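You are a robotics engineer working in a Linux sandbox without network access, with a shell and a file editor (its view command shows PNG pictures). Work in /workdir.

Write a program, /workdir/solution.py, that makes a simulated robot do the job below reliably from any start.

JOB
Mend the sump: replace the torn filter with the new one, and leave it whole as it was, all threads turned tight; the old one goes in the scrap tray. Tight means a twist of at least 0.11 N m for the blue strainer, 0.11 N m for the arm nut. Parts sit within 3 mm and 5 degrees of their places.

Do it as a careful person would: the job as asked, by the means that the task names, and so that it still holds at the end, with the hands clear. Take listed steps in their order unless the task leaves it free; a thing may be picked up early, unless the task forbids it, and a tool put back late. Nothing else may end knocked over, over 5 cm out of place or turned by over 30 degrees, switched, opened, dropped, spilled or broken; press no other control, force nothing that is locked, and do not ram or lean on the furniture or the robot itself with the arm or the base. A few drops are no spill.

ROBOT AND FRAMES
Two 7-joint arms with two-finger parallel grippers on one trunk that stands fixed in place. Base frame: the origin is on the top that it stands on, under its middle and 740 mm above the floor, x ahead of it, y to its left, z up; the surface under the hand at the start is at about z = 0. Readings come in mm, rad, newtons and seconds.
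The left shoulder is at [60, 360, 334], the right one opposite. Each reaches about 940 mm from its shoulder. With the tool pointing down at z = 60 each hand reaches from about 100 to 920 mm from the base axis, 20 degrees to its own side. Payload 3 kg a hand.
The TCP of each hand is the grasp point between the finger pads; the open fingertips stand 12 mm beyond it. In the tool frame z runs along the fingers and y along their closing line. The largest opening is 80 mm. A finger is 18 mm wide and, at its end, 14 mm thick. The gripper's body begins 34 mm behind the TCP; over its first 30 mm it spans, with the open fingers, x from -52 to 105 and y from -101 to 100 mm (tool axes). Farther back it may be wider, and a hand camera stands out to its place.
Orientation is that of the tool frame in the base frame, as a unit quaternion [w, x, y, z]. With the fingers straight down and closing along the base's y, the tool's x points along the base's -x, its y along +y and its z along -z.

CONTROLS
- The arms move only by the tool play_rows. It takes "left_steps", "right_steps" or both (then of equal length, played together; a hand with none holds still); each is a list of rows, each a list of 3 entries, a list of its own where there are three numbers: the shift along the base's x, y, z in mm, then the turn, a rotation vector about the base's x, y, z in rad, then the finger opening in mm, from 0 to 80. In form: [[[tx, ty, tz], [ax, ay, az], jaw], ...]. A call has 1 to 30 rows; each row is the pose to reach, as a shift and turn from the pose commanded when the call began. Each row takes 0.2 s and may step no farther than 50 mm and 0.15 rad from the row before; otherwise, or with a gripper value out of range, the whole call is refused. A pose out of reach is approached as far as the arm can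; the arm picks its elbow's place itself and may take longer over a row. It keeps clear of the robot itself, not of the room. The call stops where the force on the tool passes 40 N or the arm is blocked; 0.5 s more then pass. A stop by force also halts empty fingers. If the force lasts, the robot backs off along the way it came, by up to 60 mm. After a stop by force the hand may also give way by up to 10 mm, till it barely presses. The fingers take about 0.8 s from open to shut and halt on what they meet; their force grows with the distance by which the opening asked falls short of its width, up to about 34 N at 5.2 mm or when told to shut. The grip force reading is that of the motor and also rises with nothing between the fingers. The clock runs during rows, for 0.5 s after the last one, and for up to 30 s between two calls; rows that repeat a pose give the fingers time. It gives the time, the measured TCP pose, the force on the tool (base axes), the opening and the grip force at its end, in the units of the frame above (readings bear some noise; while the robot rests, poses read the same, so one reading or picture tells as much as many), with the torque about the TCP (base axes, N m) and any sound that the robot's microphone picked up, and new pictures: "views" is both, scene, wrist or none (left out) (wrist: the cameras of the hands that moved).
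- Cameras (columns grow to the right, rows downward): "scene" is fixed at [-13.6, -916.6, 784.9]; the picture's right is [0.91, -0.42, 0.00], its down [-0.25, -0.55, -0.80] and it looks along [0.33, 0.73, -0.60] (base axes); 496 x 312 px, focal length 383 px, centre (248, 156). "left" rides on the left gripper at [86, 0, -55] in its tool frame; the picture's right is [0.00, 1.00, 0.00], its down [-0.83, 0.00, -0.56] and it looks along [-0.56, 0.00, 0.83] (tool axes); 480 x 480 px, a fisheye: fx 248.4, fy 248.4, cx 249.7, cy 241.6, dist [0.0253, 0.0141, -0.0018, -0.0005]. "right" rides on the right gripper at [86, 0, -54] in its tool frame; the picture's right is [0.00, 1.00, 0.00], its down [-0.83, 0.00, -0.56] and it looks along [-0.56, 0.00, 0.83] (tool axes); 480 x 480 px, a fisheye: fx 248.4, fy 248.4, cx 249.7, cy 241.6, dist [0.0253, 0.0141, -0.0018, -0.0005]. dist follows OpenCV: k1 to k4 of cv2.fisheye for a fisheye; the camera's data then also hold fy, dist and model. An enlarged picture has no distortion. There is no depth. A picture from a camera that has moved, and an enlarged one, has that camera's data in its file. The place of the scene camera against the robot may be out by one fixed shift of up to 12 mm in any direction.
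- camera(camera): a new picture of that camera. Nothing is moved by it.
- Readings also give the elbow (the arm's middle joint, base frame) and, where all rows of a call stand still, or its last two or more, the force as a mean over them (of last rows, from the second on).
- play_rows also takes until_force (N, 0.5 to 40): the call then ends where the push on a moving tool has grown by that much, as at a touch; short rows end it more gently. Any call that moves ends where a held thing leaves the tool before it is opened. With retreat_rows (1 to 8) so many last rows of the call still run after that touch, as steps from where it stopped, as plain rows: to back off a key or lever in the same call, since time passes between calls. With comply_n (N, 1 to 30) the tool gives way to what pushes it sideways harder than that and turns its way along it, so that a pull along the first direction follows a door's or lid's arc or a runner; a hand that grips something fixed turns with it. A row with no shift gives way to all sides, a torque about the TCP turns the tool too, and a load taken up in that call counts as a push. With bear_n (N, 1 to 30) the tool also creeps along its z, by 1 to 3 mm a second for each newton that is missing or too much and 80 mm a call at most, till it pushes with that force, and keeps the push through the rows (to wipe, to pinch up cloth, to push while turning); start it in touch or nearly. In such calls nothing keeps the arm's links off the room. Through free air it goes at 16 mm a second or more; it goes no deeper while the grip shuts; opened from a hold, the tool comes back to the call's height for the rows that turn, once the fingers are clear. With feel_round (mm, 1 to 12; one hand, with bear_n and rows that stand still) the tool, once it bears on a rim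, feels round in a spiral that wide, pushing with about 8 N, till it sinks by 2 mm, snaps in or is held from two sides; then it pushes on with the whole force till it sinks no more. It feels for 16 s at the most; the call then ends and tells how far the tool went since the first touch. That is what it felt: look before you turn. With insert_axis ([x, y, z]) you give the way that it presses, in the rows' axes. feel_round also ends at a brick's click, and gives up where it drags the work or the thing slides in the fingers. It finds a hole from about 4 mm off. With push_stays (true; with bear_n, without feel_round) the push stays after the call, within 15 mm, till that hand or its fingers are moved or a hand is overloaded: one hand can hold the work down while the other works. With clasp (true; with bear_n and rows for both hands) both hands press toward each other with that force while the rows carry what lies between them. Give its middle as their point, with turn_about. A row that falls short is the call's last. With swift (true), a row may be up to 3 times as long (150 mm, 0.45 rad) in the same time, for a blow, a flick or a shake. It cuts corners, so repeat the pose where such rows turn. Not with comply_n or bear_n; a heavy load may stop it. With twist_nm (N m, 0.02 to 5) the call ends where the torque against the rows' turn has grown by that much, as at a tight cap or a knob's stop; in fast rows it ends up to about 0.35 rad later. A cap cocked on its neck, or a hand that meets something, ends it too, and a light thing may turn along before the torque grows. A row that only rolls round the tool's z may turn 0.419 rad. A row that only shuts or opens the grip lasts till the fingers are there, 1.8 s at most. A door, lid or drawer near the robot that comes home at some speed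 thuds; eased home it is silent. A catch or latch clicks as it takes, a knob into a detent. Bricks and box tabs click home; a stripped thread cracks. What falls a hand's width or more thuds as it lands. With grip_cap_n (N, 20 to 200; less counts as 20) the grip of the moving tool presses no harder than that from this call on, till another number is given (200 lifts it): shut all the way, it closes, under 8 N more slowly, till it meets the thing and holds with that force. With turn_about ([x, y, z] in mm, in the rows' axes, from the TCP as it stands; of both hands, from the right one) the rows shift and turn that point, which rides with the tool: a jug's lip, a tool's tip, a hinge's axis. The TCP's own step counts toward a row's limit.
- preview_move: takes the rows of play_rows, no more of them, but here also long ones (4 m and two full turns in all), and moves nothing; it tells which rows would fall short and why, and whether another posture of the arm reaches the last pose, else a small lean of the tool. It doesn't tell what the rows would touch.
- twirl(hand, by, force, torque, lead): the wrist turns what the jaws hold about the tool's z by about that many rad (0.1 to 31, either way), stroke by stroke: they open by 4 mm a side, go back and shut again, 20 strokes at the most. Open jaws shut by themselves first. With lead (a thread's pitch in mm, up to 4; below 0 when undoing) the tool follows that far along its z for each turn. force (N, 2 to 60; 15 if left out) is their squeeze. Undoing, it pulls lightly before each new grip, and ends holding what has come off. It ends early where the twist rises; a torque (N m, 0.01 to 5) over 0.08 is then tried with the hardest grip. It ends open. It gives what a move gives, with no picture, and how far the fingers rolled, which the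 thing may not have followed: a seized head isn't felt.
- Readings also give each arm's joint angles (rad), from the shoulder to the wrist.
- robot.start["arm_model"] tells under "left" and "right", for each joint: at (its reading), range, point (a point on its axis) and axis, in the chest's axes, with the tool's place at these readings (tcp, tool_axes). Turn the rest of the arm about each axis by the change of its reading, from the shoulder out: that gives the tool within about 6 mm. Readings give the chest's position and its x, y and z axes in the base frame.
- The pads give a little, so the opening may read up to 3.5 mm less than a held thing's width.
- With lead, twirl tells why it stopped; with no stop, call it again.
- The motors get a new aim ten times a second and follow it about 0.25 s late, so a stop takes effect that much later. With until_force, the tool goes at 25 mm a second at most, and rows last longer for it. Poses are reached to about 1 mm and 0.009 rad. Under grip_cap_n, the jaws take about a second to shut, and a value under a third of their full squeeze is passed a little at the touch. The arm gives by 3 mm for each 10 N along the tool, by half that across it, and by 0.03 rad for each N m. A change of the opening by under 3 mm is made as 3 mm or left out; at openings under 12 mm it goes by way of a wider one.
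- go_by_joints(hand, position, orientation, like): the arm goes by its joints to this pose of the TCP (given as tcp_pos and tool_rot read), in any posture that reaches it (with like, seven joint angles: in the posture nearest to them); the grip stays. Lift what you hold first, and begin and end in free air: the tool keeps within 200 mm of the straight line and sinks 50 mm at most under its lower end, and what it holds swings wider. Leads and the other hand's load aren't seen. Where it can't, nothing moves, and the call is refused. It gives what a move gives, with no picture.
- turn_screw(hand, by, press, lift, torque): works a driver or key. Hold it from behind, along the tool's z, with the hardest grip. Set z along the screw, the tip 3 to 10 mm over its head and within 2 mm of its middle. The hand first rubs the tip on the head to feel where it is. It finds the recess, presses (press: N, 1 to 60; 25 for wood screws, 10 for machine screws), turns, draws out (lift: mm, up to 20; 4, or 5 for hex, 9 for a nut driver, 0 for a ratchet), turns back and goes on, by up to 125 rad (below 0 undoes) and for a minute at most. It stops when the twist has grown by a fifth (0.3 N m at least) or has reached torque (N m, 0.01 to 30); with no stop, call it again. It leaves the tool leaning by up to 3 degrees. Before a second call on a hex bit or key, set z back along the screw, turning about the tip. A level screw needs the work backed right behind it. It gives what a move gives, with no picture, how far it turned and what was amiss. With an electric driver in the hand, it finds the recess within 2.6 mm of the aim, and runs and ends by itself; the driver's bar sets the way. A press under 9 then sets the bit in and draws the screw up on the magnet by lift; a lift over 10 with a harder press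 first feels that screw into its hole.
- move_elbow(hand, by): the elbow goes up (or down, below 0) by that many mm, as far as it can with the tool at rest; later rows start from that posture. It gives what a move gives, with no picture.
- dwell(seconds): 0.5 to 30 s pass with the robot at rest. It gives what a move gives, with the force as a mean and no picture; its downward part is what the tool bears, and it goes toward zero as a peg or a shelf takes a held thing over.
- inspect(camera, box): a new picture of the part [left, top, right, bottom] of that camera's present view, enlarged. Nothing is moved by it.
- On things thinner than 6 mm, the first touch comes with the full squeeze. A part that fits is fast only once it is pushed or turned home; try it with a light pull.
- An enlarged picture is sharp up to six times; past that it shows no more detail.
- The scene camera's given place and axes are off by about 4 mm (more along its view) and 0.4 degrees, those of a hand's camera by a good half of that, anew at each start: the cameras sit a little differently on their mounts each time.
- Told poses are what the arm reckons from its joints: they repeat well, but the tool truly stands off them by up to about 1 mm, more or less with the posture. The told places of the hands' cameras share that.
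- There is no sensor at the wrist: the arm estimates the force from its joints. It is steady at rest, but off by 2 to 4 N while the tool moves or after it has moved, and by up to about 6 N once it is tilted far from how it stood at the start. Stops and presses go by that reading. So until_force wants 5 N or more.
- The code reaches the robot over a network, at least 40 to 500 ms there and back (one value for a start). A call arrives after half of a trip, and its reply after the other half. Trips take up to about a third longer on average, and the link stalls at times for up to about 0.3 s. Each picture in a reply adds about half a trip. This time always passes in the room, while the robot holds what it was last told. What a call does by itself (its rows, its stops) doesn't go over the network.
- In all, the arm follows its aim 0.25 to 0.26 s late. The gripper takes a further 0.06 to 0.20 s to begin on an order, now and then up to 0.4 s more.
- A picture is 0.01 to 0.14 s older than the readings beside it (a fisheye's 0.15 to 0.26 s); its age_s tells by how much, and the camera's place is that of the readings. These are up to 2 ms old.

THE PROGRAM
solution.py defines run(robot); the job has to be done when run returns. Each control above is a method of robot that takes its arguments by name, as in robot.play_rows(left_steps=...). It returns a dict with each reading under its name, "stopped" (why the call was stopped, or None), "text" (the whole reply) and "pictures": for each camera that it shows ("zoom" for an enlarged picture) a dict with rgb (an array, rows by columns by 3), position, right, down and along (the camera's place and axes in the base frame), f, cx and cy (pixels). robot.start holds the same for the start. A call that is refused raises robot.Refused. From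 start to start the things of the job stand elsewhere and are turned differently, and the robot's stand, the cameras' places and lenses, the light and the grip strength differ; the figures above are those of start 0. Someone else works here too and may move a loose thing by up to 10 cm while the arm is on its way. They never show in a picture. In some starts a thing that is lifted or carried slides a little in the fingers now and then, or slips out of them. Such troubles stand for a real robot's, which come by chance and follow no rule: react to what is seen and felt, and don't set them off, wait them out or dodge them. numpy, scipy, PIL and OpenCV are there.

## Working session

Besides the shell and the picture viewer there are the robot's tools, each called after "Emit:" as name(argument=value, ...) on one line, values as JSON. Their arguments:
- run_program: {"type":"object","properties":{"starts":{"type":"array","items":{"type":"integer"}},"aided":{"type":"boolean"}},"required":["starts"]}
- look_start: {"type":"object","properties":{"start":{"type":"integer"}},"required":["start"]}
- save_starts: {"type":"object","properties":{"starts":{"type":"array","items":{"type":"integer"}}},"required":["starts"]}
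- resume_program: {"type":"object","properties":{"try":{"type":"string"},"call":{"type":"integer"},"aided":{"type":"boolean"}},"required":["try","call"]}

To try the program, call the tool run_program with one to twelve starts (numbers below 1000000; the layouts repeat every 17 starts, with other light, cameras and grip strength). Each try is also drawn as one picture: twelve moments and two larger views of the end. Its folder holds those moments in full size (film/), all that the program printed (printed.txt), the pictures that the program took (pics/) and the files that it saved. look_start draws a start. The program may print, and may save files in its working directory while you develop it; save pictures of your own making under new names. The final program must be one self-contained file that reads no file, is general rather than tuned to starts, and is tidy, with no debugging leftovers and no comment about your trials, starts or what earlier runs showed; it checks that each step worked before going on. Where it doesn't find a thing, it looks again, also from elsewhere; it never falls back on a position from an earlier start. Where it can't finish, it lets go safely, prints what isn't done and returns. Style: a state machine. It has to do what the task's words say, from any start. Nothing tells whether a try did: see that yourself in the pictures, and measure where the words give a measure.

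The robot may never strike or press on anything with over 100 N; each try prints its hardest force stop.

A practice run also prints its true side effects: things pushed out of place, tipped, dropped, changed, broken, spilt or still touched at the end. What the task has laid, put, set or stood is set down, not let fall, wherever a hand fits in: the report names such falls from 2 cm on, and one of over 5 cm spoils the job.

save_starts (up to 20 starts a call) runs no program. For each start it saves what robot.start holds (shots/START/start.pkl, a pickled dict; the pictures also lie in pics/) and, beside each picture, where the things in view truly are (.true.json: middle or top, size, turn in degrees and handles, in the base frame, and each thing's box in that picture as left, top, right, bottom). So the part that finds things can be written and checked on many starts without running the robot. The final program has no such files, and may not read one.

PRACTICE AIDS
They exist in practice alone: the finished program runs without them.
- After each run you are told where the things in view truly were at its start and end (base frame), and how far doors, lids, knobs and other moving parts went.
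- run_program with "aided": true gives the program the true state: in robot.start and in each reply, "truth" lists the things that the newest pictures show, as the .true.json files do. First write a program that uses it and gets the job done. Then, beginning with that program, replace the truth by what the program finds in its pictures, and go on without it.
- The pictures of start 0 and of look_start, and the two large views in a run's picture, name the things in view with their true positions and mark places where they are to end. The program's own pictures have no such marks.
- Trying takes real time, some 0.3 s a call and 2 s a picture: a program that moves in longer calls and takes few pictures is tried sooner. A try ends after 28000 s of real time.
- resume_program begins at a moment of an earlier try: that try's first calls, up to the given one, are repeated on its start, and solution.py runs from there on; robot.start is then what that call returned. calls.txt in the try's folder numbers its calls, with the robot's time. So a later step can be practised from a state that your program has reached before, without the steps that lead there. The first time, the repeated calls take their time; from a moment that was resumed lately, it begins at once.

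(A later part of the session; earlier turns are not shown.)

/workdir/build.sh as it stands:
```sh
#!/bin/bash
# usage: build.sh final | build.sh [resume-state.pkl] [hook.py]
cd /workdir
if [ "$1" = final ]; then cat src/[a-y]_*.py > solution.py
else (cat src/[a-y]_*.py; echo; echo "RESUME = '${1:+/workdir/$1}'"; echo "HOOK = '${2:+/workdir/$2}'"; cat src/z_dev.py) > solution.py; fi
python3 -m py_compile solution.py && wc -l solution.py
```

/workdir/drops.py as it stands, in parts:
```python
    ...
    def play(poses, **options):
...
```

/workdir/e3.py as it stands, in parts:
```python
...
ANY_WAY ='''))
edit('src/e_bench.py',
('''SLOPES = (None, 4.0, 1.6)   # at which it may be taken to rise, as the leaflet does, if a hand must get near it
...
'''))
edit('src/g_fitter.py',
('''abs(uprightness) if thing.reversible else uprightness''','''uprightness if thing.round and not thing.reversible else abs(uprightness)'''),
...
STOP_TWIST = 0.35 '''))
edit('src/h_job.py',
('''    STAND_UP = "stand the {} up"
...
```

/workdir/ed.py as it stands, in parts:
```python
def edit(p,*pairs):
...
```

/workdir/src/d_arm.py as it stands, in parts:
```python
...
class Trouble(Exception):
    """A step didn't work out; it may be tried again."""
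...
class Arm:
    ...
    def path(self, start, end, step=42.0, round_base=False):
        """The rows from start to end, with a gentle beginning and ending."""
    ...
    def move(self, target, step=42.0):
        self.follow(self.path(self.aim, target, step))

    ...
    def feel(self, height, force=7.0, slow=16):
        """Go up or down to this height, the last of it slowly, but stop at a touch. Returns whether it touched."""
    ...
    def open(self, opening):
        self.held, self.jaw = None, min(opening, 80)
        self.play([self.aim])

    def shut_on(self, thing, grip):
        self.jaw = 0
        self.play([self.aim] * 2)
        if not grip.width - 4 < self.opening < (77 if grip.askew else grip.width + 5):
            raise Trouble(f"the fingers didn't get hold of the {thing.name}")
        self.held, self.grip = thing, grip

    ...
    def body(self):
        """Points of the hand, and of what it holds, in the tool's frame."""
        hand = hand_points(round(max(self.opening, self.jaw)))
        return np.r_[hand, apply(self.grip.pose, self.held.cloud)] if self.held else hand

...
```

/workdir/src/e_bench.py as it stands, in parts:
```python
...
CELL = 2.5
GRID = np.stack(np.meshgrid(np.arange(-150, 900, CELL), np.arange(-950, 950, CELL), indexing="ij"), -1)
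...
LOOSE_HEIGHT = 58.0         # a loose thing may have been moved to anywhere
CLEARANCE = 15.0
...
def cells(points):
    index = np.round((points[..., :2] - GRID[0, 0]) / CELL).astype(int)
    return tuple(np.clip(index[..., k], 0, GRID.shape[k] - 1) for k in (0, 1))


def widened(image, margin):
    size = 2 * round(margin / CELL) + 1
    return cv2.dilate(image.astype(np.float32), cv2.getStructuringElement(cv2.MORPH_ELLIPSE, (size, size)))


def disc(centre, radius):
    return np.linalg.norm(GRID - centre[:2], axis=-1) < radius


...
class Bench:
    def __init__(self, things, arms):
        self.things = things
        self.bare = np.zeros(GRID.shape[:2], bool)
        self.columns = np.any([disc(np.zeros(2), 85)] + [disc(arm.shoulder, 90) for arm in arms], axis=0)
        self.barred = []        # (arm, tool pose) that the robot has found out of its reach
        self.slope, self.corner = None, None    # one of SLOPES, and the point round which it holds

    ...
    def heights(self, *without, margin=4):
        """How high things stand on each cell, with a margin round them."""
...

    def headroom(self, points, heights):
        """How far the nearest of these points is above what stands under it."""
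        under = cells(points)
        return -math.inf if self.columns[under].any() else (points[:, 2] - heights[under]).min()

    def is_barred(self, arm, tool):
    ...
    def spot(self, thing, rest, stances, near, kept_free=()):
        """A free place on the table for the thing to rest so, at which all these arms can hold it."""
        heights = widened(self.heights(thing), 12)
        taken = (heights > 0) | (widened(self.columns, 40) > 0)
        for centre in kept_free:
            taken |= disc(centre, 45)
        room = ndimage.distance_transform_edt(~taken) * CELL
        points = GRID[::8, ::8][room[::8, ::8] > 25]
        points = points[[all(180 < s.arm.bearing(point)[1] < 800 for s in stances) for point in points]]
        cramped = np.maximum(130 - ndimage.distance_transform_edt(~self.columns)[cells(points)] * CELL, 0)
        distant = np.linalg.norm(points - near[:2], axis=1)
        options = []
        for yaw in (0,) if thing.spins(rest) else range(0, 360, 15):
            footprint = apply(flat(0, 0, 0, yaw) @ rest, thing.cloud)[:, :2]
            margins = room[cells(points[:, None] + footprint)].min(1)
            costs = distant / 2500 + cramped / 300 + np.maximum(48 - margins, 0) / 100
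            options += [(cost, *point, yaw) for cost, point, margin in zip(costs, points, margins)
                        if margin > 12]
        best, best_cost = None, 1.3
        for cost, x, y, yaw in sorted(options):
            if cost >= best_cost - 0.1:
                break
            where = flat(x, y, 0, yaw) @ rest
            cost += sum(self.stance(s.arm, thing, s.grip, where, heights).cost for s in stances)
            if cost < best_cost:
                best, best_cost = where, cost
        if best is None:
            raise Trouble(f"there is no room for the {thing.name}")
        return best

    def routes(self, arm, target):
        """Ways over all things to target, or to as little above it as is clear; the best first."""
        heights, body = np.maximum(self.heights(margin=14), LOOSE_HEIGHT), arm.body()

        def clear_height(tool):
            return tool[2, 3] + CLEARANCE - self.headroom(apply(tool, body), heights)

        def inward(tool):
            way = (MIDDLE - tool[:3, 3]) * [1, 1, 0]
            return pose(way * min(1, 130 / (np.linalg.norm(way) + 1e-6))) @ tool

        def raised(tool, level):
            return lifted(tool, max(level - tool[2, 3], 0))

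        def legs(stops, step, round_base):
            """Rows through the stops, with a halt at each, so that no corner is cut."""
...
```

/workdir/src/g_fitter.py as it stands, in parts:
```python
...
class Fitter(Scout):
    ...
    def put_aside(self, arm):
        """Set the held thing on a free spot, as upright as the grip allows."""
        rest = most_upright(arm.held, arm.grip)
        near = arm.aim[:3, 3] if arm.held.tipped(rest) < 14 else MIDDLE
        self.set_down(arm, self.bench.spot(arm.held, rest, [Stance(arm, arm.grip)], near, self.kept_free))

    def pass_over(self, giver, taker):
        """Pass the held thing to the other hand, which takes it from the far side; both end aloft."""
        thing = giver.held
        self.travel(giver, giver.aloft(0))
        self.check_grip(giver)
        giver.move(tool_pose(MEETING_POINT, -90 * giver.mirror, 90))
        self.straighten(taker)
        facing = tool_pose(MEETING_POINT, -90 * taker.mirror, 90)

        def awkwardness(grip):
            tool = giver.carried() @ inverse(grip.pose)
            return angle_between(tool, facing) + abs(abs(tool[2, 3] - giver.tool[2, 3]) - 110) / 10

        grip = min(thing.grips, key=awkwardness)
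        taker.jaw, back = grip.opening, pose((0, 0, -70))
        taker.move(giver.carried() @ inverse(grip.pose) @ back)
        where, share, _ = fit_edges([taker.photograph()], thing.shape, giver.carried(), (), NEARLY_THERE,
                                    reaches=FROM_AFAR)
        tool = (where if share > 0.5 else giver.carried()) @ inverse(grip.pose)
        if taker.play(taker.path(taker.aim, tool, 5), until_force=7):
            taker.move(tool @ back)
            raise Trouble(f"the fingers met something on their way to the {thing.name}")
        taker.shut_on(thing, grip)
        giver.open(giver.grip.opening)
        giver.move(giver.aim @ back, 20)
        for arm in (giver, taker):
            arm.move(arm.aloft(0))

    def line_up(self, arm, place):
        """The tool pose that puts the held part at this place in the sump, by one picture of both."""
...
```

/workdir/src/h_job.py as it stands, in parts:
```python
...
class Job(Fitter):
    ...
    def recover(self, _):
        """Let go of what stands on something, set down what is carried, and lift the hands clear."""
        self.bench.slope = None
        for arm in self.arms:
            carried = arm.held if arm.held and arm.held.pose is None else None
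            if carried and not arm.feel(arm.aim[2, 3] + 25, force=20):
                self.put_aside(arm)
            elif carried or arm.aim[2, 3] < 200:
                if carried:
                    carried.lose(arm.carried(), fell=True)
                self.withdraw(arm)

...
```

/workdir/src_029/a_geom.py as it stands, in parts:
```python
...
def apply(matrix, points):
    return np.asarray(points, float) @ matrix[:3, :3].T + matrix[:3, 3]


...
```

```bash
cd /workdir && cat src/c_vision.py src/z_dev.py; cat hook.py; cat drops2.py; cat drops.sh; cat lg.sh
```

```text
# ---------------------------------------------------------------------------------------------
# Seeing
# ---------------------------------------------------------------------------------------------

ON_A_TOP = np.array([50, 50, 1e-3, 1e-5, 1e-5, 1.0])    # how free a pose is: shifts, then turns
SLIDING = np.array([3, 0.7, 5, 0.003, 0.003, 0.02])
PIVOTING = np.array([5, 0.7, 5, 0.01, 0.2, 0.02])
NEARLY_LEVEL = np.array([5, 5, 2, 0.005, 0.005, 0.02])
NEARLY_THERE = np.array([5, 5, 3, 0.01, 0.01, 0.03])
ANY_WAY = np.array([10, 10, 10, 0.2, 0.2, 0.2])
MOUNT_PLAY = np.array([2.5, 2.5, 2.5, 0.006, 0.006, 0.006])
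FROM_AFAR = (18, 14, 12, 10, 8, 6, 4, 3, 2.5)             # how many pixels off an edge is sought, step by step
FROM_NEAR = (4, 3, 2.5)


def told_pose(picture):
    """The camera's pose as the robot tells it."""
    columns = np.column_stack([picture[key] for key in ("right", "down", "along", "position")])
    return np.r_[columns, [[0, 0, 0, 1]]]


def white_of(picture):
    """The log colour of the gripper's white body, which every picture shows at its foot."""
    return np.median(np.log(picture["rgb"][-30:-4, 190:310].reshape(-1, 3) + 4.0), axis=0)


def colour_masks(rgb, white):
    """Masks of the colours that matter."""
    red, green, blue = np.moveaxis(np.log(cv2.GaussianBlur(rgb, (0, 0), 1.0) + 4) - white, -1, 0)
    warm, yellow = red - green, green - blue
    masks = {"green": (warm < -0.115) & (yellow > -0.03) & (yellow - warm > 0.19),
             "red": (warm > 0.55) & (yellow < 0.35),
             "blue": (warm < -0.1) & (yellow < -0.15)}
    masks["plain"] = ~np.any(list(masks.values()), axis=0)
    masks["any"] = ~masks["green"]
    masks["brown"] = (warm > 0.2) & (yellow > 0.38)
    return {name: mask.astype(np.float32) for name, mask in masks.items()}


class View:
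    """A picture that this arm's camera has just taken."""

    def __init__(self, picture, arm):
        self.picture, self.tool = picture, arm.tool
        self.told = told_pose(picture)
        self.remount(arm.mount)
        rgb = picture["rgb"].astype(np.float32)
        self.log = np.log(cv2.GaussianBlur(rgb, (0, 0), 0.7) + 8)
        self.usable = self.free_of_hand(rgb, arm.opening)
        self.colours = colour_masks(rgb, arm.white)

    def remount(self, mount):
        """Take the camera to sit off its told place by mount."""
        self.camera = self.told @ mount
        self.to_camera = inverse(self.camera)
        self.eye = self.camera[:3, 3]

    def pixels(self, local):
        """Where points that are given in the camera's axes show in the fisheye picture."""
        lens = self.picture
        side = np.hypot(local[..., 0], local[..., 1]) + 1e-9
        angle = np.minimum(np.arctan2(side, local[..., 2]), 1.7)
        scale = angle * np.polyval([*lens["dist"][::-1], 1.0], angle ** 2) / side
        return np.stack([lens["cx"] + lens["f"] * scale * local[..., 0],
                         lens["cy"] + lens["fy"] * scale * local[..., 1]], -1)

    def project(self, points):
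        return self.pixels(apply(self.to_camera, points))

    def read(self, image, pixels):
        """The image's values at these pixels; zero outside of it."""
        grid = pixels.astype(np.float32).reshape(-1, pixels.shape[-2], 2)
        values = cv2.remap(image, grid, None, cv2.INTER_LINEAR)
        return values.reshape(pixels.shape[:-1] + image.shape[2:])

    def paint(self, image, solids, where, value=1):
        for solid in solids:
            hull = cv2.convexHull(self.project(apply(where, solid.skin)).astype(np.float32))
            cv2.fillConvexPoly(image, np.round(hull * 8).astype(np.int32), value, shift=3)
        return image

    def free_of_hand(self, rgb, opening):
        """One where the picture shows the room: inside the lens's circle, and not the gripper."""
        rows, columns = np.indices(rgb.shape[:2])
        inside = np.hypot(columns - self.picture["cx"], rows - self.picture["cy"]) < 276
        usable = inside.astype(np.float32)
        usable[:2] = usable[-2:] = usable[:, :2] = usable[:, -2:] = 0
        self.paint(usable, finger_solids(opening), self.tool, 0.0)
        brow = self.project(apply(self.tool, [(19, y, -32) for y in range(-120, 121, 10)]))
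        below = np.r_[brow, [[2 * rgb.shape[1], 2 * rgb.shape[0]], [-rgb.shape[1], 2 * rgb.shape[0]]]]
        cv2.fillPoly(usable, [np.round(below).astype(np.int32)], 0.0)
        return usable

    def hidden_by(self, others):
        """The usable part of the picture, without what these (shape, pose) pairs cover."""
        covered = np.zeros_like(self.usable)
        for shape, where in others:
            self.paint(covered, shape.solids, where)
        return self.usable * (1 - cv2.dilate(covered, np.ones((5, 5))))


def shown_edges(view, shape, where, others):
    """The shape's edge points that the view shows, and their normals in the picture."""
    eye = apply(inverse(where), view.eye)
    points, directions = shape.edges(eye)
    world = apply(where, points)
    pixels = view.project(world)
    keep = ~shape.hides(points, eye) & (view.read(view.usable, pixels) > 0.99)
    for other, other_where in others:
        back = inverse(other_where)
        keep &= ~other.hides(apply(back, world), apply(back, view.eye))
    tangents = view.project(apply(where, points + directions)) - pixels
    tangents /= np.linalg.norm(tangents, axis=1)[:, None] + 1e-9
    return points[keep], pixels[keep], np.c_[-tangents[:, 1], tangents[:, 0]][keep]


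def nearest_edges(view, pixels, normals, reach):
    """How far along each normal the picture's likeliest edge lies, and how strong it is."""
    steps = np.arange(-reach - 1, reach + 1.01, 0.5)
    line = pixels[:, None] + steps[:, None] * normals[:, None]
    sideways = (normals[:, ::-1] * [1, -1])[:, None]
    profile = sum(view.read(view.log, line + k * sideways) for k in (-1, 0, 1)) / 3
    slope = profile[:, 2:] - profile[:, :-2]
    shade = slope.mean(-1, keepdims=True)
    strength = np.sqrt(shade[..., 0] ** 2 + 3 * ((slope - shade) ** 2).sum(-1))
    before, middle, after = strength[:, :-2], strength[:, 1:-1], strength[:, 2:]
    peaks = (middle >= before) & (middle > after) & (view.read(view.usable, line)[:, 2:-2] > 0.99)
    best = np.argmax(peaks * np.sqrt(middle) * np.exp(-(steps[2:-2] / reach) ** 2), axis=1)
    before, middle, after, peaks = (a[np.arange(len(best)), best]
                                    for a in (before, middle, after, peaks))
    fine = 0.25 * (after - before) / np.maximum(2 * middle - before - after, 1e-6)
    return steps[2:-2][best] + np.clip(fine, -0.25, 0.25), middle * peaks


def fit_edges(views, shape, start, others=(), freedom=ON_A_TOP, axes=None, mount=None,
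              reaches=(8, 6, 4, 3, 2.5, 2.5)):
    """Move the shape till its edges lie on those in the views; with a mount, fit the camera's too.

    Returns the pose, the share of the shown edges that it explains, and the mount.
    """
    spread = freedom if mount is None else np.r_[freedom, MOUNT_PLAY]
    axes = pose(apply(start, shape.corners.mean(0))) if axes is None else axes
    change, share = np.zeros(len(spread)), 0.0

    def place(values):
        if mount is not None:
            for view in views:
                view.remount(mount @ pose(values[6:9], values[9:]))
        return axes @ pose(values[:3], values[3:6]) @ inverse(axes) @ start

    for reach in reaches:
        where = place(change)
        shown = [shown_edges(view, shape, where, others) for view in views]
        if min(len(points) for points, _, _ in shown) < 12:
            return where, 0.0, mount
        found = [nearest_edges(view, pixels, normals, reach)
                 for view, (_, pixels, normals) in zip(views, shown)]
        offsets, strengths = (np.concatenate(values) for values in zip(*found))

        def moved(values):
            there = place(values)
            return np.concatenate([((view.project(apply(there, points)) - pixels) * normals).sum(1)
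                                   for view, (points, pixels, normals) in zip(views, shown)])

        slopes = np.column_stack([moved(change + step) * 100 for step in np.diag(spread / 100)])
        step, misses = np.zeros(len(spread)), offsets
        for width in (reach, reach / 2, reach / 3, reach / 4):
            weights = np.minimum(strengths / 0.06, 1) ** 2 / (1 + (misses / width) ** 2) ** 2
            step = np.linalg.solve(slopes.T @ (weights[:, None] * slopes) + np.eye(len(spread)),
                                   slopes.T @ (weights * offsets) - change / spread)
            misses = offsets - slopes @ step
        change = change + step * spread
        share = float(np.mean((abs(misses) < 1.0) & (strengths > 0.025)))
    where = place(change)
    return where, share, None if mount is None else mount @ pose(change[6:9], change[9:])


def seen_in_hand(view, arm):
    """The held thing's pose as the view shows it, and the share of its edges that show there."""
    thing, believed = arm.held, arm.carried()

    def merit(fit):
        return fit[1] - 0.014 * np.linalg.norm(apply(fit[0], thing.middle) - apply(believed, thing.middle))

    def best_fit(slips, freedom):
        starts = [arm.tool @ pose((0, 0, sunk), (0, turned, 0)) @ arm.grip.pose for sunk, turned in slips]
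        return max((fit_edges([view], thing.shape, start, (), freedom, arm.tool, reaches=reaches)[:2]
                    for start in starts for reaches in (FROM_NEAR, FROM_AFAR[2:])), key=merit)

    slid = best_fit([(sunk, 0) for sunk in (0, 4, 8, -5)], SLIDING)
    pivoted = best_fit([(3, turned) for turned in (0, 0.25, -0.25, 0.55, -0.55)], PIVOTING)
    has_pivoted = pivoted[1] > max(slid[1] + 0.1, 0.62) and angle_between(pivoted[0], believed) > 5
    return pivoted if has_pivoted else slid


def edge_field(view, others):
    """The cosine and sine of twice the angle of the picture's edges; faint for those of the others."""
    across, down = (cv2.Sobel(view.log, -1, *order, scale=1 / 8) for order in ((1, 0), (0, 1)))
    xx, yy, xy = (across ** 2).mean(-1), (down ** 2).mean(-1), (across * down).mean(-1)
    weight = np.ones_like(xx)
    for shape, where in others:
        for pixel in shown_edges(view, shape, where, others)[1]:
            cv2.circle(weight, np.round(pixel).astype(int), 3, 0.3, -1)
    weight *= view.usable / (xx + yy + 0.025 ** 2)
    return cv2.GaussianBlur(np.dstack([weight * (xx - yy), weight * 2 * xy]), (0, 0), 3)


def edge_scores(view, field, shape, where, shifts):
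    """How well the shape's edges lie on those of the edge field, after each of these shifts."""
    points, _, normals = shown_edges(view, shape, pose(shifts.mean(0)) @ where, ())
    if len(points) < 12:
        return np.zeros(len(shifts))
    every = 1 + len(points) // 50
    x, y = normals[::every].T
    seen = view.read(field, view.project(shifts[:, None] + apply(where, points[::every])))
    return (seen * np.c_[x * x - y * y, 2 * x * y]).sum(-1).mean(-1)


def outline_score(view, shape, where, usable, colour):
    """Near one if this colour fills the shape's outline in the picture and stops there."""
    if view.read(usable, view.project(apply(where, shape.corners))).mean() < 0.45:
        return None
    own = view.paint(np.zeros(usable.shape, np.uint8), shape.solids, where)
    left, top, width, height = cv2.boundingRect(own)
    box = np.s_[max(top - 8, 0):top + height + 8, max(left - 8, 0):left + width + 8]
    own, usable, mask = own[box], usable[box], view.colours[colour][box]
    halo = (cv2.dilate(own, np.ones((13, 13))) - cv2.dilate(own, np.ones((3, 3)))) * usable
    inside = own * usable
    if min(inside.sum(), halo.sum()) < 30:
        return None
    return float((mask * inside).sum() / inside.sum() - (mask * halo).sum() / halo.sum())


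def is_gone(view, thing, usable):
    """Whether the view shows bare table where the thing should be."""
    inside = view.paint(np.zeros_like(usable), thing.shape.solids, thing.pose) * usable
    return (view.colours["green"] * inside).sum() > max(60, 0.35 * inside.sum())


def likely_places(view, thing, rest, usable, near, span, count=3, cell=4.0):
    """Poses within span of near where a plan of the picture looks like the thing resting so."""
    half = int((thing.radius + 40) / cell)
    axis = np.arange(-int(span / cell) - half, int(span / cell) + half + 1) * cell
    xs, ys = np.meshgrid(near[0] + axis, near[1] + axis)
    pixels = view.project(np.stack([xs, ys, np.full_like(xs, apply(rest, thing.middle)[2])], -1))
    seen = view.read(usable, pixels)
    plan = view.read(view.colours[thing.colour], pixels) * seen + 0.4 * (1 - seen)
    yaws = [0] if thing.spins(rest) else range(0, 180, 6 if thing.radius > 100 else 15)
    responses = []
    for yaw in yaws:
        own = np.zeros((2 * half + 1, 2 * half + 1), np.float32)
        for solid in thing.shape.solids:
            corners = apply(flat(0, 0, 0, yaw) @ rest, solid.corners)[:, :2] / cell + half
            cv2.fillConvexPoly(own, cv2.convexHull(np.round(corners).astype(np.int32)), 1.0)
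        halo = cv2.dilate(own, np.ones((13, 13))) - cv2.dilate(own, np.ones((5, 5)))
        responses.append(cv2.matchTemplate(plan, own / own.sum() - halo / halo.sum(), cv2.TM_CCORR))
    responses = np.array(responses)
    best = responses.max(0)
    peaks = np.argwhere((best == ndimage.maximum_filter(best, 9)) & (best > 0.25))
    peaks = sorted(peaks, key=lambda peak: -best[tuple(peak)])[:count]
    return [flat(xs[r + half, c + half], ys[r + half, c + half], 0,
                 yaws[int(np.argmax(responses[:, r, c]))]) @ rest for r, c in peaks]


class Search:
    """The search for a thing in some views, among other things that may hide it."""

    def __init__(self, views, thing, others, backdrop=None):
        self.views, self.thing, self.others = views, thing, others
        hiding = [other for other in others if other[0] is not backdrop]
        self.usable = [view.hidden_by(hiding) for view in views]

    def outline(self, where, colour=None):
        """The outline score, as a mean over the views that show the thing at where."""
        scores = [outline_score(view, self.thing.shape, where, usable, colour or self.thing.colour)
                  for view, usable in zip(self.views, self.usable)]
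        return np.mean([score for score in scores if score is not None] or [0.0])

    def turned(self, where, degrees):
        return about(apply(where, self.thing.middle), flat(0, 0, 0, degrees)) @ where

    def slide(self, where, steps=(10, 5, 2.5)):
        """Shift and turn the thing on its top to the best outline score. Returns that and the pose."""
        score = self.outline(where)
        for step in steps:
            for _ in range(12):
                trials = [flat(x, y) @ where for x, y in ((step, 0), (-step, 0), (0, step), (0, -step))]
                if not self.thing.spins(where):
                    trials += [self.turned(where, math.degrees(arc / self.thing.radius)) for arc in (step, -step)]
                scores = [self.outline(trial) for trial in trials]
                if max(scores) <= score + 1e-4:
                    break
                score, where = max(scores), trials[int(np.argmax(scores))]
        return score, where

    def judge(self, start, **options):
        """Fit the thing's edges. Returns how well it then fits, 2 at best, and its pose."""
        where, share, _ = fit_edges(self.views, self.thing.shape, start, self.others, **options)
        stained = self.outline(where, "brown") > 0.12
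        if share < 0.4 or ("filter" in self.thing.name and stained != ("torn" in self.thing.name)):
            return 0.0, where
        return share + self.outline(where), where

    def on_table(self, near, span, rest):
        """(quality, pose) for the places within span of near where the thing may be resting so."""
        guesses = [self.slide(guess) for view, usable in zip(self.views, self.usable)
                   for guess in likely_places(view, self.thing, rest, usable, near, span)]
        found, tried = [], []
        for score, guess in sorted(guesses, key=lambda entry: -entry[0]):
            middle = apply(guess, self.thing.middle)
            if score > 0.45 and all(np.linalg.norm(middle - other) > 20 for other in tried):
                tried.append(middle)
                turns = [0] if self.thing.spins(rest) else range(0, 360, 45 if self.thing.radius < 50 else 180)
                found += [self.judge(self.slide(self.turned(guess, turn), (2.5,))[1]) for turn in turns]
        return found


# ======================= dev layer (not part of the final program) =======================
import pickle, os, traceback, time, sys, builtins
DEV = dict(n=0, clock=0.0, job=None, state=None, truth=None, log=None, visits=None)
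def dlog(*a):
    DEV['log'].write(f"[{DEV['n']:3d} {DEV['clock']:6.1f}] " + ' '.join(str(x) for x in a) + '\n'); DEV['log'].flush()
def dpose(T):
    if T is None: return 'None'
    return '(%.1f %.1f %.1f y%.1f l%.1f)' % (*T[:3, 3], yaw_of(T), lean_of(T))
def dtool(T): return '(%.1f %.1f %.1f y%.1f l%.1f)' % (*T[:3, 3], yaw_of(T), 180 - lean_of(T)) if T is not None else 'None'
class Proxy:
    def __init__(s, r): s.r = r; s.start = r.start; s.Refused = r.Refused
    def __getattr__(s, name):
        f = getattr(s.r, name)
        def call(**kw):
            DEV['n'] += 1
            try: rep = f(**kw)
            except Exception as e:
                dlog(name, 'REFUSED', e); raise
            DEV['clock'] = rep.get('clock', DEV['clock'])
            if 'truth' in rep and rep.get('pictures'): DEV['truth'] = rep['truth']
            h = 'left' if 'left_steps' in kw or kw.get('hand') == 'left' else 'right'
            extra = [x[:230] for x in rep['text'].split('\n') if not x.startswith(('left_', 'right_', 'clock', 'chest', 'stops so', 'head pan')) and 'joints allow' not in x]
            if h + '_tcp_pos' in rep and name != 'camera':
                q = rep[h + '_tool_rot']; T = pose(rep[h + '_tcp_pos'], Rotation.from_quat([*q[1:], q[0]]).as_rotvec())
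                opts = {k: v for k, v in kw.items() if not k.endswith('_steps') and k not in ('position', 'orientation', 'like', 'hand')}
                dlog('   ', sys._getframe(2 if name == 'play_rows' else 1).f_code.co_name, h[0], len(kw.get(h + '_steps', [])), opts or '', dtool(T), 'F', rep.get(h + '_mean force', rep[h + '_force']), 'Tz', rep[h + '_wrist_torque'][2], 'o', rep[h + '_opening'], 'J', [round(x, 1) for x in rep[h + '_joint angles']], extra or '')
            elif name != 'camera' and 'every row is in reach' not in rep['text']: dlog('   ', name, extra)
            return rep
        return call
def dtruth():
    t = DEV['truth']
    return {x['name']: x for x in (t['things'] if isinstance(t, dict) else t or []) if 'centre' in x}
def dtrue(name):
    t = dtruth().get(name)
    return f"TRUE {t['centre']} y{t['yaw']} t{t.get('tilt')} {t.get('foot_top_z')}" if t else ''
_photo = Arm.photograph
def photograph(self):
    v = _photo(self); job = DEV['job']; f = sys._getframe(1); names = []
    while f and len(names) < 3:
        if f.f_code.co_name not in ('g', 'look'): names.append(f.f_code.co_name)
        f = f.f_back
    pickle.dump(dict(picture=v.picture, tool=v.tool, opening=self.opening, white=self.white, mount=self.mount, side=self.side, truth=dtruth(), state=DEV['state'], who=names[0], callers=names,
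                     poses={k: t.pose for k, t in job.things.items()}, last={k: t.last for k, t in job.things.items()}, undone={k: t.undone for k, t in job.things.items()},
                     seated=[k for k, t in job.things.items() if t.seated], held=self.held and self.held.name, grip=self.grip and self.grip.pose, sump=self.sump),
                open(f"v{DEV['n']:03d}.pkl", 'wb'))
    held = self.held and self.held.name
    dlog('  photo', '<'.join(names), *([held, 'believed', dpose(self.carried()), dtrue(held)] if held else []))
    return v
Arm.photograph = photograph
def dshow(x):
    if isinstance(x, Thing): return x.name + ':' + dpose(x.pose)
    if isinstance(x, Arm): return x.side
    if isinstance(x, Stance): return f'<{x.arm.side} {dtool(x.tool)} {x.cost:.2f}>'
    if isinstance(x, np.ndarray): return dpose(x) if x.shape == (4, 4) else str(np.round(x, 1))
    if isinstance(x, (list, tuple)): return '[' + ', '.join(dshow(y) for y in x) + ']'
    if isinstance(x, float): return '%.2f' % x
    return '.' if isinstance(x, (View, Shape)) else str(x)
def traced(cls, name):
    f = getattr(cls, name)
    def g(self, *a, **k):
        t0 = time.process_time(); r = f(self, *a, **k)
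        names = [x.name for x in a if isinstance(x, Thing)] if name.startswith(('sight', 'find', 'locate', 'confirm', 'examine')) else []
        dlog(' ', name, dshow(a), '->', dshow(r), '%.1fs' % (time.process_time() - t0), *[dtrue(n) for n in names])
        return r
    setattr(cls, name, g)
for _c, _names in ((Job, 'plan sight locate fit_sump fetch set_down insert seen_in_hand line_up unscrew screw_in confirm examine'), (Bench, 'spot')):
    for _n in _names.split():
        if hasattr(_c, _n): traced(_c, _n)
_sih = seen_in_hand
def seen_in_hand(view, arm):
    r = _sih(view, arm); dlog('  seen_in_hand', dshow(r)); return r
DYN = 'pose last fell perched seated undone fitted'.split()
def dsave(job, state, thing):
    d = dict(state=state.name, thing=thing and thing.name, n=DEV['n'], things={k: {a: getattr(t, a) for a in DYN} for k, t in job.things.items()}, bare=np.packbits(job.bench.bare),
             job={k: v for k, v in job.__dict__.items() if k in ('kept_free', 'checked')},
             arms=[{k: (v.name if isinstance(v, Thing) else v.__dict__ if isinstance(v, Grip) else v) for k, v in a.__dict__.items() if k not in ('robot', 'play')} for a in job.arms])
    pickle.dump(d, open(f"state{DEV['n']:03d}.pkl", 'wb'))
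_work = Job.work
def work(self, state, thing):
    DEV['state'] = state.name + ' ' + (thing.name if thing else ''); dsave(self, state, thing); dlog('STATE', DEV['state'])
    return _work(self, state, thing)
Job.work = work
_init, _next, _run = Job.__init__, Job.next_state, run
def init(job, robot):
    _init(job, robot); DEV['job'] = job
    if RESUME:
        d = pickle.load(open(RESUME, 'rb')); DEV['n'] = d['n']; job.__dict__.update(d['job'])
        job.bench.bare = np.unpackbits(d['bare'])[:job.bench.bare.size].reshape(job.bench.bare.shape).astype(bool)
        for k, x in d['things'].items(): job.things[k].__dict__.update(x)
        for a, x in zip(job.arms, d['arms']):
            a.__dict__.update(x); a.held = job.things.get(a.held); a.grip = a.grip and Grip(**a.grip)
        DEV['first'] = State[d['state']], job.things.get(d['thing'])
    if HOOK: exec(open(HOOK).read(), dict(globals(), job=job, robot=robot))
Job.__init__ = init
Job.next_state = lambda job: DEV.pop('first', None) or _next(job)
def run(robot):
    DEV['log'] = open('log.txt', 'w')
    robot = Proxy(robot)
    if RESUME:
        s0 = pickle.load(open('/workdir/shots/0/start.pkl', 'rb')); robot.start = dict(s0, **{k: v for k, v in robot.start.items() if k != 'pictures'})
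    said = Counter()
    def say(*a):
        dlog('PRINT', *a); said[a] += 1
        if said[a] <= 2: builtins.print(f"@{DEV['n']} {DEV['state']}:", ' '.join(a)[:110])
    globals()['print'] = say
    try: _run(robot)
    except SystemExit: pass
    except Exception:
        dlog(traceback.format_exc()); print('CRASH', traceback.format_exc().strip().split('\n')[-1][:200])
DEV['first'] = State.TURN_OVER, job.things['spray arm']
_w = job.work
def w(state, thing):
    if state.name not in ('TURN_OVER', 'RECOVER', 'FIND'): raise SystemExit
    return _w(state, thing)
job.work = w
# practice only: let carried things fall on or beside the sump and the tray
import random, zlib
rng = random.Random(zlib.crc32(robot.start['pictures']['left']['rgb'].tobytes()) + SALT)
plan = dict(d=None, left=MOST)
_lift = job.lift_out
def lift_out(arm):
    _lift(arm); plan['d'] = None
    if plan['left'] and (not ONLY or arm.held.name in ONLY) and not DEV['state'].startswith(('SET_R', 'TURN')) and rng.random() < CHANCE:
        plan['d'] = rng.uniform(8, 130); plan['tray'] = arm.held.name == 'torn filter' and rng.random() < 0.4
        if plan['tray']: plan['d'] = rng.uniform(35, 80)
job.lift_out = lift_out
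def wrap(arm):
    real = arm.play
    def play(poses, **options):
        th = arm.held
        if plan['d'] is None or not th or th.pose is not None or options: return real(poses, **options)
        centre = job.tray.pose if plan['tray'] else job.sump.pose @ th.seat
        f = [gap(p @ arm.grip.pose, centre) - plan['d'] for p in [arm.aim] + poses]
        ks = [k for k in range(len(poses)) if f[k] * f[k + 1] < 0]
        if not ks: return real(poses, **options)
        k = ks[0]; a = ([arm.aim] + poses)[k]; mid = a.copy(); mid[:3, 3] += (poses[k][:3, 3] - a[:3, 3]) * f[k] / (f[k] - f[k + 1])
        plan['d'] = None; plan['left'] -= 1
        real(poses[:k] + [mid, mid]); rows = arm.rows_for([mid] * 2)
        for r in rows: r[2] = min(80.0, arm.grip.width + 25)
        arm.note(robot.play_rows(**{arm.side + '_steps': rows}))
        dlog('INJECTED DROP', th.name, dpose(arm.carried()))
        real([arm.aim] * 2)
    arm.play = play
for a in job.arms: wrap(a)
#!/bin/bash
for d in /workdir/runs/$1_*; do awk -v r=${d##*start} '/INJECTED DROP/{if(want)print ""; sub(/.*DROP /,""); sub(/ y.*/,")"); printf "%s DROP %s", r, $0; want=1; next} want&&/ examine /{s=$0; n=substr($0,1,4); sub(/.*examine \[[a-z ]*:/,"",s); sub(/, \([^)]*\)\] -> /," ",s); print " => " n s; want=0} END{if(want)print ""}' $d/log.txt; done | sed 's/\.0,/,/g; s/\.0\]/]/g'
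#!/bin/bash
# lg.sh run from to [width]
awk -v a=$2 -v b=$3 '{n=substr($0,2,index($0,"]")-2); split(n,p," "); if ($0 ~ /^\[/) cur=p[1]+0; if (cur>=a && cur<=b) print}' /workdir/runs/$1*/log.txt | sed -e "s/the commanded pose now lies on the row's line, as far along as the tool got//; s/the force on the tool changed by as much as was asked/FORCE/; s/stopped in row/row/; s/ (left hand)//; s/ (right hand)//; s/'until_force'/uf/; s/, /,/g; s/   */ /g" | cut -c1-${4:-190}
```

```bash
cd /workdir && cat > /tmp/e1.py <<'EOF'
from ed import edit
edit('src/e_bench.py',
("""        self.columns = np.any([disc(np.zeros(2), 85)] + [disc(arm.shoulder, 90) for arm in arms], axis=0)
""",
"""        columns = [np.zeros(2)] + [arm.shoulder[:2] for arm in arms]
        self.off_robot = np.min([np.linalg.norm(GRID - centre, axis=-1) for centre in columns], axis=0) - 88
"""),
("""    def headroom(self, points, heights):
        \"\"\"How far the nearest of these points is above what stands under it.\"\"\"
        under = cells(points)
        return -math.inf if self.columns[under].any() else (points[:, 2] - heights[under]).min()
""",
"""    def headroom(self, points, heights, least_off_robot=0.0):
        \"\"\"How far the nearest of these points is above what stands under it.\"\"\"
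        under = cells(points)
        return -math.inf if self.off_robot[under].min() < least_off_robot else (points[:, 2] - heights[under]).min()
"""),
("(widened(self.columns, 40) > 0)", "(self.off_robot < 40)"),
("""        cramped = np.maximum(130 - ndimage.distance_transform_edt(~self.columns)[cells(points)] * CELL, 0)
""", """        cramped = np.maximum(130 - self.off_robot[cells(points)], 0)
"""),
("""        heights, body = np.maximum(self.heights(margin=14), LOOSE_HEIGHT), arm.body()

        def clear_height(tool):
            return tool[2, 3] + CLEARANCE - self.headroom(apply(tool, body), heights)
""", """        heights, body = np.maximum(self.heights(margin=14), LOOSE_HEIGHT), arm.body()
        off_robot = min(self.off_robot[cells(apply(arm.aim, body))].min() - 3, 0)

        def clear_height(tool):
            return tool[2, 3] + CLEARANCE - self.headroom(apply(tool, body), heights, off_robot)
"""))
edit('src/g_fitter.py',
("""        if taker.play(taker.path(taker.aim, tool, 5), until_force=7):
            taker.move(tool @ back)
            raise Trouble(f"the fingers met something on their way to the {thing.name}")
        taker.shut_on(thing, grip)
        giver.open(giver.grip.opening)
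""", """        try:
            if taker.play(taker.path(taker.aim, tool, 5), until_force=7):
                raise Trouble(f"the fingers met something on their way to the {thing.name}")
            taker.shut_on(thing, grip)
        except Trouble:
            taker.open(grip.opening)
            taker.move(tool @ back, 20)
            raise
        giver.open(giver.grip.opening)
"""))
edit('src/h_job.py',
("""            carried = arm.held if arm.held and arm.held.pose is None else None
            if carried and not arm.feel(arm.aim[2, 3] + 25, force=20):
                self.put_aside(arm)
            elif carried or arm.aim[2, 3] < 200:
""", """            carried, low = arm.held if arm.held and arm.held.pose is None else None, arm.aim[2, 3] < 200
            if carried and not (low and arm.feel(arm.aim[2, 3] + 25, force=20)):
                self.put_aside(arm)
            elif low:
"""))
EOF
python3 /tmp/e1.py 2>&1 || (cp /tmp/e1.py ./e1.py && python3 e1.py && rm e1.py); grep -n "columns" src/*.py smoke.py | head; cat smoke.py | head -60
```

```text
src/c_vision.py:18:    columns = np.column_stack([picture[key] for key in ("right", "down", "along", "position")])
src/c_vision.py:19:    return np.r_[columns, [[0, 0, 0, 1]]]
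src/c_vision.py:84:        rows, columns = np.indices(rgb.shape[:2])
src/c_vision.py:85:        inside = np.hypot(columns - self.picture["cx"], rows - self.picture["cy"]) < 276
src/e_bench.py:54:        columns = [np.zeros(2)] + [arm.shoulder[:2] for arm in arms]
src/e_bench.py:55:        self.off_robot = np.min([np.linalg.norm(GRID - centre, axis=-1) for centre in columns], axis=0) - 88
"""Run solution.py against a crude fake robot for a few calls, to catch slips of the pen."""
import os,pickle,sys,copy
os.chdir('/workdir/tmp'); sys.path.insert(0,'/workdir')
import solution
class R:
    class Refused(Exception): pass
    start=pickle.load(open('/workdir/shots/0/start.pkl','rb')); n=0
    def __getattr__(s,name):
        def f(**k):
            R.n+=1
            if R.n>8: print('smoke ok'); os._exit(0)
            return dict(s.start,stopped=None,text='every row is in reach')
        return f
solution.run(R())
```

```bash
cd /workdir && ./build.sh runs/030_start0/state184.pkl hook.py && python3 -u smoke.py | tail -3
```

```text
2050 solution.py
@192 TURN_OVER spray arm: Trouble: the spray arm isn't where it was.
smoke ok
```

Emit:
resume_program(try="030_start0", call=184, aided=true)

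```text
start 0: the program ran to its end; ended at 445 s after 44 calls; force stops 0; side effects: none; picture: runs/032_start0/film.png
truly, at the start (base frame, mm): filter middle [252.0, -309.0, 29.0], turned 118.0 degrees; steel screen middle [320.0, -50.0, 81.0], turned -90.0 degrees; spray arm middle [320.0, -95.0, 123.0], turned -90.0 degrees; blue strainer middle [320.0, -10.0, 72.0], turned -90.0 degrees; arm nut middle [320.0, -95.0, 146.0], turned -90.0 degrees; scrap tray top [361.0, -405.0, 4.0], turned -95.0 degrees; sump leaflet middle [564.0, 181.0, 133.0], turned -84.0 degrees; scrap tray middle [361.0, -405.0, 14.0], turned -95.0 degrees
truly, at the end (base frame, mm): filter middle [252.0, -309.0, 29.0], turned 118.0 degrees; steel screen middle [320.0, -50.0, 81.0], turned -90.0 degrees; spray arm middle [530.0, -371.0, 11.0], turned -60.0 degrees; blue strainer middle [320.0, -10.0, 72.0], turned -90.0 degrees; arm nut middle [361.0, -48.0, 84.0], turned -3.0 degrees; scrap tray top [361.0, -405.0, 4.0], turned -95.0 degrees; scrap tray middle [361.0, -405.0, 14.0], turned -95.0 degrees
```

```bash
cd /workdir && ./lg.sh 032_start0 184 300 230 | cut -c1-230
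```

```text
[184 0.0] STATE TURN_OVER spray arm
[184 0.0] plan [spray arm:(93.5 -18.5 21.5 y-175.6 l180.0),None,False] -> [<left (101.5 -123.2 14.5 y94.4 l0.0) 4.64>,None] 0.0s
[186 358.8] follow r 16 (480.0 -360.3 449.9 y-0.1 l0.3) F [-0.45,0.74,-1.16] Tz 0.0 o 0.0 J [-0.2,-0.5,0.2,2.2,0.1,1.4,-0.1] 
[187 362.6] swing r 0 (-117.7 -740.6 449.8 y-114.8 l0.0) F [1.2,-1.3,-1.3] Tz -0.02 o 0.0 J [-2.1,-0.4,0.0,2.2,0.0,1.4,-0.0] 
[188 365.0] swing l 0 (480.4 359.7 450.4 y-0.0 l0.2) F [-0.1,0.8,2.0] Tz -0.05 o 0.0 J [-0.0,-0.4,0.0,2.2,0.0,1.4,0.0] 
[190 371.8] follow l 30 (151.4 -59.7 167.9 y129.2 l0.3) F [0.6,2.5,0.5] Tz -0.07 o 49.4 J [1.3,-0.1,0.1,2.6,0.0,0.6,-2.7] 
[191 373.7] follow l 7 (101.3 -123.4 124.5 y94.6 l0.0) F [0.85,1.25,1.38] Tz -0.06 o 49.4 J [1.3,0.2,0.2,2.5,-0.1,0.5,-3.1] 
[192 373.7] photo sight<approach<fetch
[192 373.7] locate [.,spray arm:(95.9 -17.5 21.5 y-175.9 l180.0),[ 93.5 -18.5 21.5],160,[]] -> True 0.7s TRUE [95.0,-18.0,11.0] y-86.0 t180 [0.0,22.0]
[192 373.7] sight [left,spray arm:(95.9 -17.5 21.5 y-175.9 l180.0)] -> None 0.7s TRUE [95.0,-18.0,11.0] y-86.0 t180 [0.0,22.0]
[194 375.9] follow l 3 (101.2 -123.1 85.8 y94.6 l0.0) F [-1.64,1.42,2.16] Tz 0.02 o 49.4 J [1.3,0.3,0.2,2.4,-0.1,0.4,-3.1] 
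[195 375.9] photo sight<approach<fetch
[195 375.9] locate [.,spray arm:(95.5 -16.9 21.5 y-175.6 l180.0),[ 95.9 -17.5 21.5],160,[]] -> True 1.1s TRUE [95.0,-18.0,11.0] y-86.0 t180 [0.0,22.0]
[195 375.9] sight [left,spray arm:(95.5 -16.9 21.5 y-175.6 l180.0)] -> None 1.1s TRUE [95.0,-18.0,11.0] y-86.0 t180 [0.0,22.0]
[196 378.6] follow l 5 (103.2 -121.9 42.5 y94.6 l0.0) F [0.8,2.2,0.9] Tz 0.03 o 49.4 J [1.2,0.4,0.2,2.4,-0.3,0.3,-3.0] 
[197 381.4] feel l 11 {uf: 7.0} (103.5 -121.5 14.0 y94.2 l0.1) F [0.1,0.2,1.3] Tz 0.06 o 49.4 J [1.2,0.5,0.2,2.4,-0.4,0.3,-2.9] 
[198 382.6] shut_on l 2 (103.5 -121.6 14.0 y94.2 l0.0) F [0.21,0.14,1.55] Tz 0.06 o 29.6 J [1.2,0.5,0.2,2.4,-0.4,0.3,-2.9] 
[199 382.6] photo grasp<fetch<turn_over spray arm believed (95.8 -16.9 21.0 y-175.8 l180.0) TRUE [96.0,-18.0,11.0] y-85.0 t180 [0.0,22.0]
[199 382.6] seen_in_hand [(95.6 -18.3 26.7 y-175.7 l180.0),0.75]
[200 384.8] feel l 7 {uf: 20} (103.4 -121.1 26.5 y94.2 l0.2) F [-0.2,-1.7,-2.7] Tz -0.14 o 29.6 J [1.2,0.5,0.2,2.4,-0.4,0.3,-2.9] 
[200 384.8] fetch [spray arm:None] -> left 2.5s
[202 391.6] follow l 30 (340.6 124.9 350.2 y-144.7 l0.3) F [-2.1,-1.5,-1.2] Tz -0.2 o 29.6 J [0.5,-0.6,0.2,2.6,0.1,1.1,-1.9] 
[203 396.3] follow l 21 (476.2 359.8 448.8 y-1.3 l0.2) F [-15.03,-3.64,-1.27] Tz -0.73 o 29.8 J [-0.3,-0.5,0.3,2.2,0.1,1.4,-0.1] 
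[204 396.3] photo check_grip<pass_over<turn_over spray arm believed (581.2 357.5 455.6 y88.7 l179.8) TRUE [580.0,350.0,445.0] y174.0 t179 [432.0,457.0]
[204 396.3] seen_in_hand [(581.0 350.7 459.7 y84.8 l179.9),0.69]
[205 400.9] follow l 18 (340.5 -0.3 449.5 y-90.0 l90.0) F [-1.6,0.0,-1.2] Tz 0.0 o 29.8 J [1.4,-0.7,-0.6,2.7,1.8,0.6,-2.4] 
[206 405.0] swing r 0 (480.3 -359.8 449.6 y-0.2 l0.2) F [-0.5,-2.6,-0.1] Tz 0.07 o 0.0 J [-0.0,-0.4,0.0,2.2,0.0,1.4,0.0] 
[207 409.3] follow r 19 (333.5 -74.5 554.2 y89.8 l90.0) F [-7.2,2.7,-2.0] Tz -0.85 o 59.6 J [1.6,-1.4,-0.7,2.8,0.6,0.1,-1.4] 
[208 409.3] photo pass_over<turn_over<work
[209 412.9] pass_over r 14 {uf: 7} (333.4 -9.7 552.6 y90.8 l89.9) F [-4.9,1.7,-3.6] Tz -0.49 o 59.6 J [1.9,-1.3,-0.8,2.7,0.6,-0.0,-1.5] 
[210 414.2] shut_on r 2 (333.4 -9.7 552.6 y90.8 l90.0) F [-5.17,1.76,-3.36] Tz -0.98 o 39.8 J [1.9,-1.3,-0.8,2.7,0.6,-0.1,-1.5] 
[211 415.2] open l 1 (340.5 -0.1 449.5 y-90.0 l90.0) F [-1.81,-1.14,-0.31] Tz 0.08 o 48.7 J [1.4,-0.7,-0.6,2.7,1.8,0.6,-2.4] 
[212 416.9] follow l 6 (339.9 69.6 449.6 y-90.2 l90.0) F [-1.2,-3.7,-1.3] Tz 0.02 o 48.7 J [1.2,-0.9,-0.6,2.8,1.5,0.7,-2.2] 
[213 421.1] follow l 18 (480.0 361.1 449.9 y-0.0 l0.3) F [-0.3,0.3,0.9] Tz -0.01 o 48.7 J [-0.4,-0.5,0.3,2.2,0.1,1.4,-0.1] 
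[214 425.5] follow r 19 (480.3 -360.3 449.1 y0.2 l0.2) F [-0.2,-0.5,-0.4] Tz 0.05 o 39.8 J [-0.0,-0.4,0.0,2.2,0.0,1.4,-0.0] 
[214 425.5] spot [spray arm:None,(0.0 0.0 0.0 y90.0 l0.0),[<right None inf>],[ 480.1 -360.1 450. ],[[ 510. -150. 0.]]] -> (530.0 -370.0 0.0 y-150.0 l0.0) 0.2s
[216 426.7] follow l 2 (479.9 360.8 450.0 y-0.1 l0.3) F [-0.61,0.85,0.05] Tz 0.09 o 48.7 J [-0.4,-0.5,0.3,2.2,0.1,1.4,-0.1] 
[217 428.0] swing l 0 (423.1 570.4 450.0 y30.2 l0.2) F [-0.7,-0.3,0.5] Tz -0.05 o 48.7 J [-0.5,-0.4,0.0,2.2,0.0,1.4,-0.0] 
[219 432.5] follow r 19 (529.5 -370.0 87.1 y120.1 l0.3) F [-0.11,0.44,-1.93] Tz 0.12 o 39.8 J [0.1,0.3,-0.1,2.5,0.1,0.4,-2.2] 
[220 432.5] photo check_grip<set_down<put_aside spray arm believed (529.5 -370.1 72.1 y-149.9 l0.3) TRUE [529.0,-370.0,83.0] y-60.0 t1 [69.0,97.0]
[220 432.5] seen_in_hand [(530.0 -371.6 72.0 y-149.9 l0.3),0.70]
[221 437.6] feel r 28 {uf: 7.0} (530.1 -370.3 15.2 y119.9 l0.4) F [-2.1,0.7,-2.0] Tz 0.01 o 39.8 J [0.1,0.5,-0.1,2.4,0.1,0.2,-2.2] ["row 20: FORCE; "]
[222 438.6] open r 1 (530.1 -370.4 15.1 y119.9 l0.4) F [-1.97,0.09,-1.79] Tz -0.01 o 52.9 J [0.1,0.5,-0.1,2.4,0.1,0.2,-2.2] 
[223 439.5] feel r 2 {uf: 5} (530.2 -370.3 13.0 y119.9 l0.4) F [-0.6,-0.7,0.6] Tz 0.13 o 52.9 J [0.0,0.5,-0.1,2.4,0.1,0.2,-2.2] 
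[224 440.5] open r 1 (530.1 -369.8 12.9 y120.0 l0.1) F [-0.87,0.52,-1.12] Tz 0.14 o 67.0 J [0.0,0.5,-0.0,2.4,0.1,0.2,-2.2] 
[225 443.5] feel r 12 {uf: 12} (529.9 -369.9 45.4 y120.0 l0.1) F [-0.6,0.3,0.7] Tz -0.09 o 67.0 J [0.0,0.4,-0.1,2.5,0.1,0.3,-2.2] 
[227 444.8] follow r 3 (529.8 -369.8 86.2 y120.0 l0.1) F [-0.58,1.85,-0.91] Tz -0.27 o 67.0 J [0.1,0.3,-0.1,2.5,0.0,0.4,-2.1] 
[228 444.8] photo sight<set_down<put_aside
[228 444.8] locate [.,spray arm:(530.5 -371.6 0.0 y-150.2 l0.0),[ 530.6 -371.8 0. ],160,[]] -> True 0.8s TRUE [530.0,-371.0,11.0] y-60.0 t0 [0.0,22.0]
[228 444.8] sight [right,spray arm:(530.5 -371.6 0.0 y-150.2 l0.0)] -> None 0.9s TRUE [530.0,-371.0,11.0] y-60.0 t0 [0.0,22.0]
[228 444.8] set_down [right,(530.0 -370.0 0.0 y-150.0 l0.0)] -> None 1.5s
```

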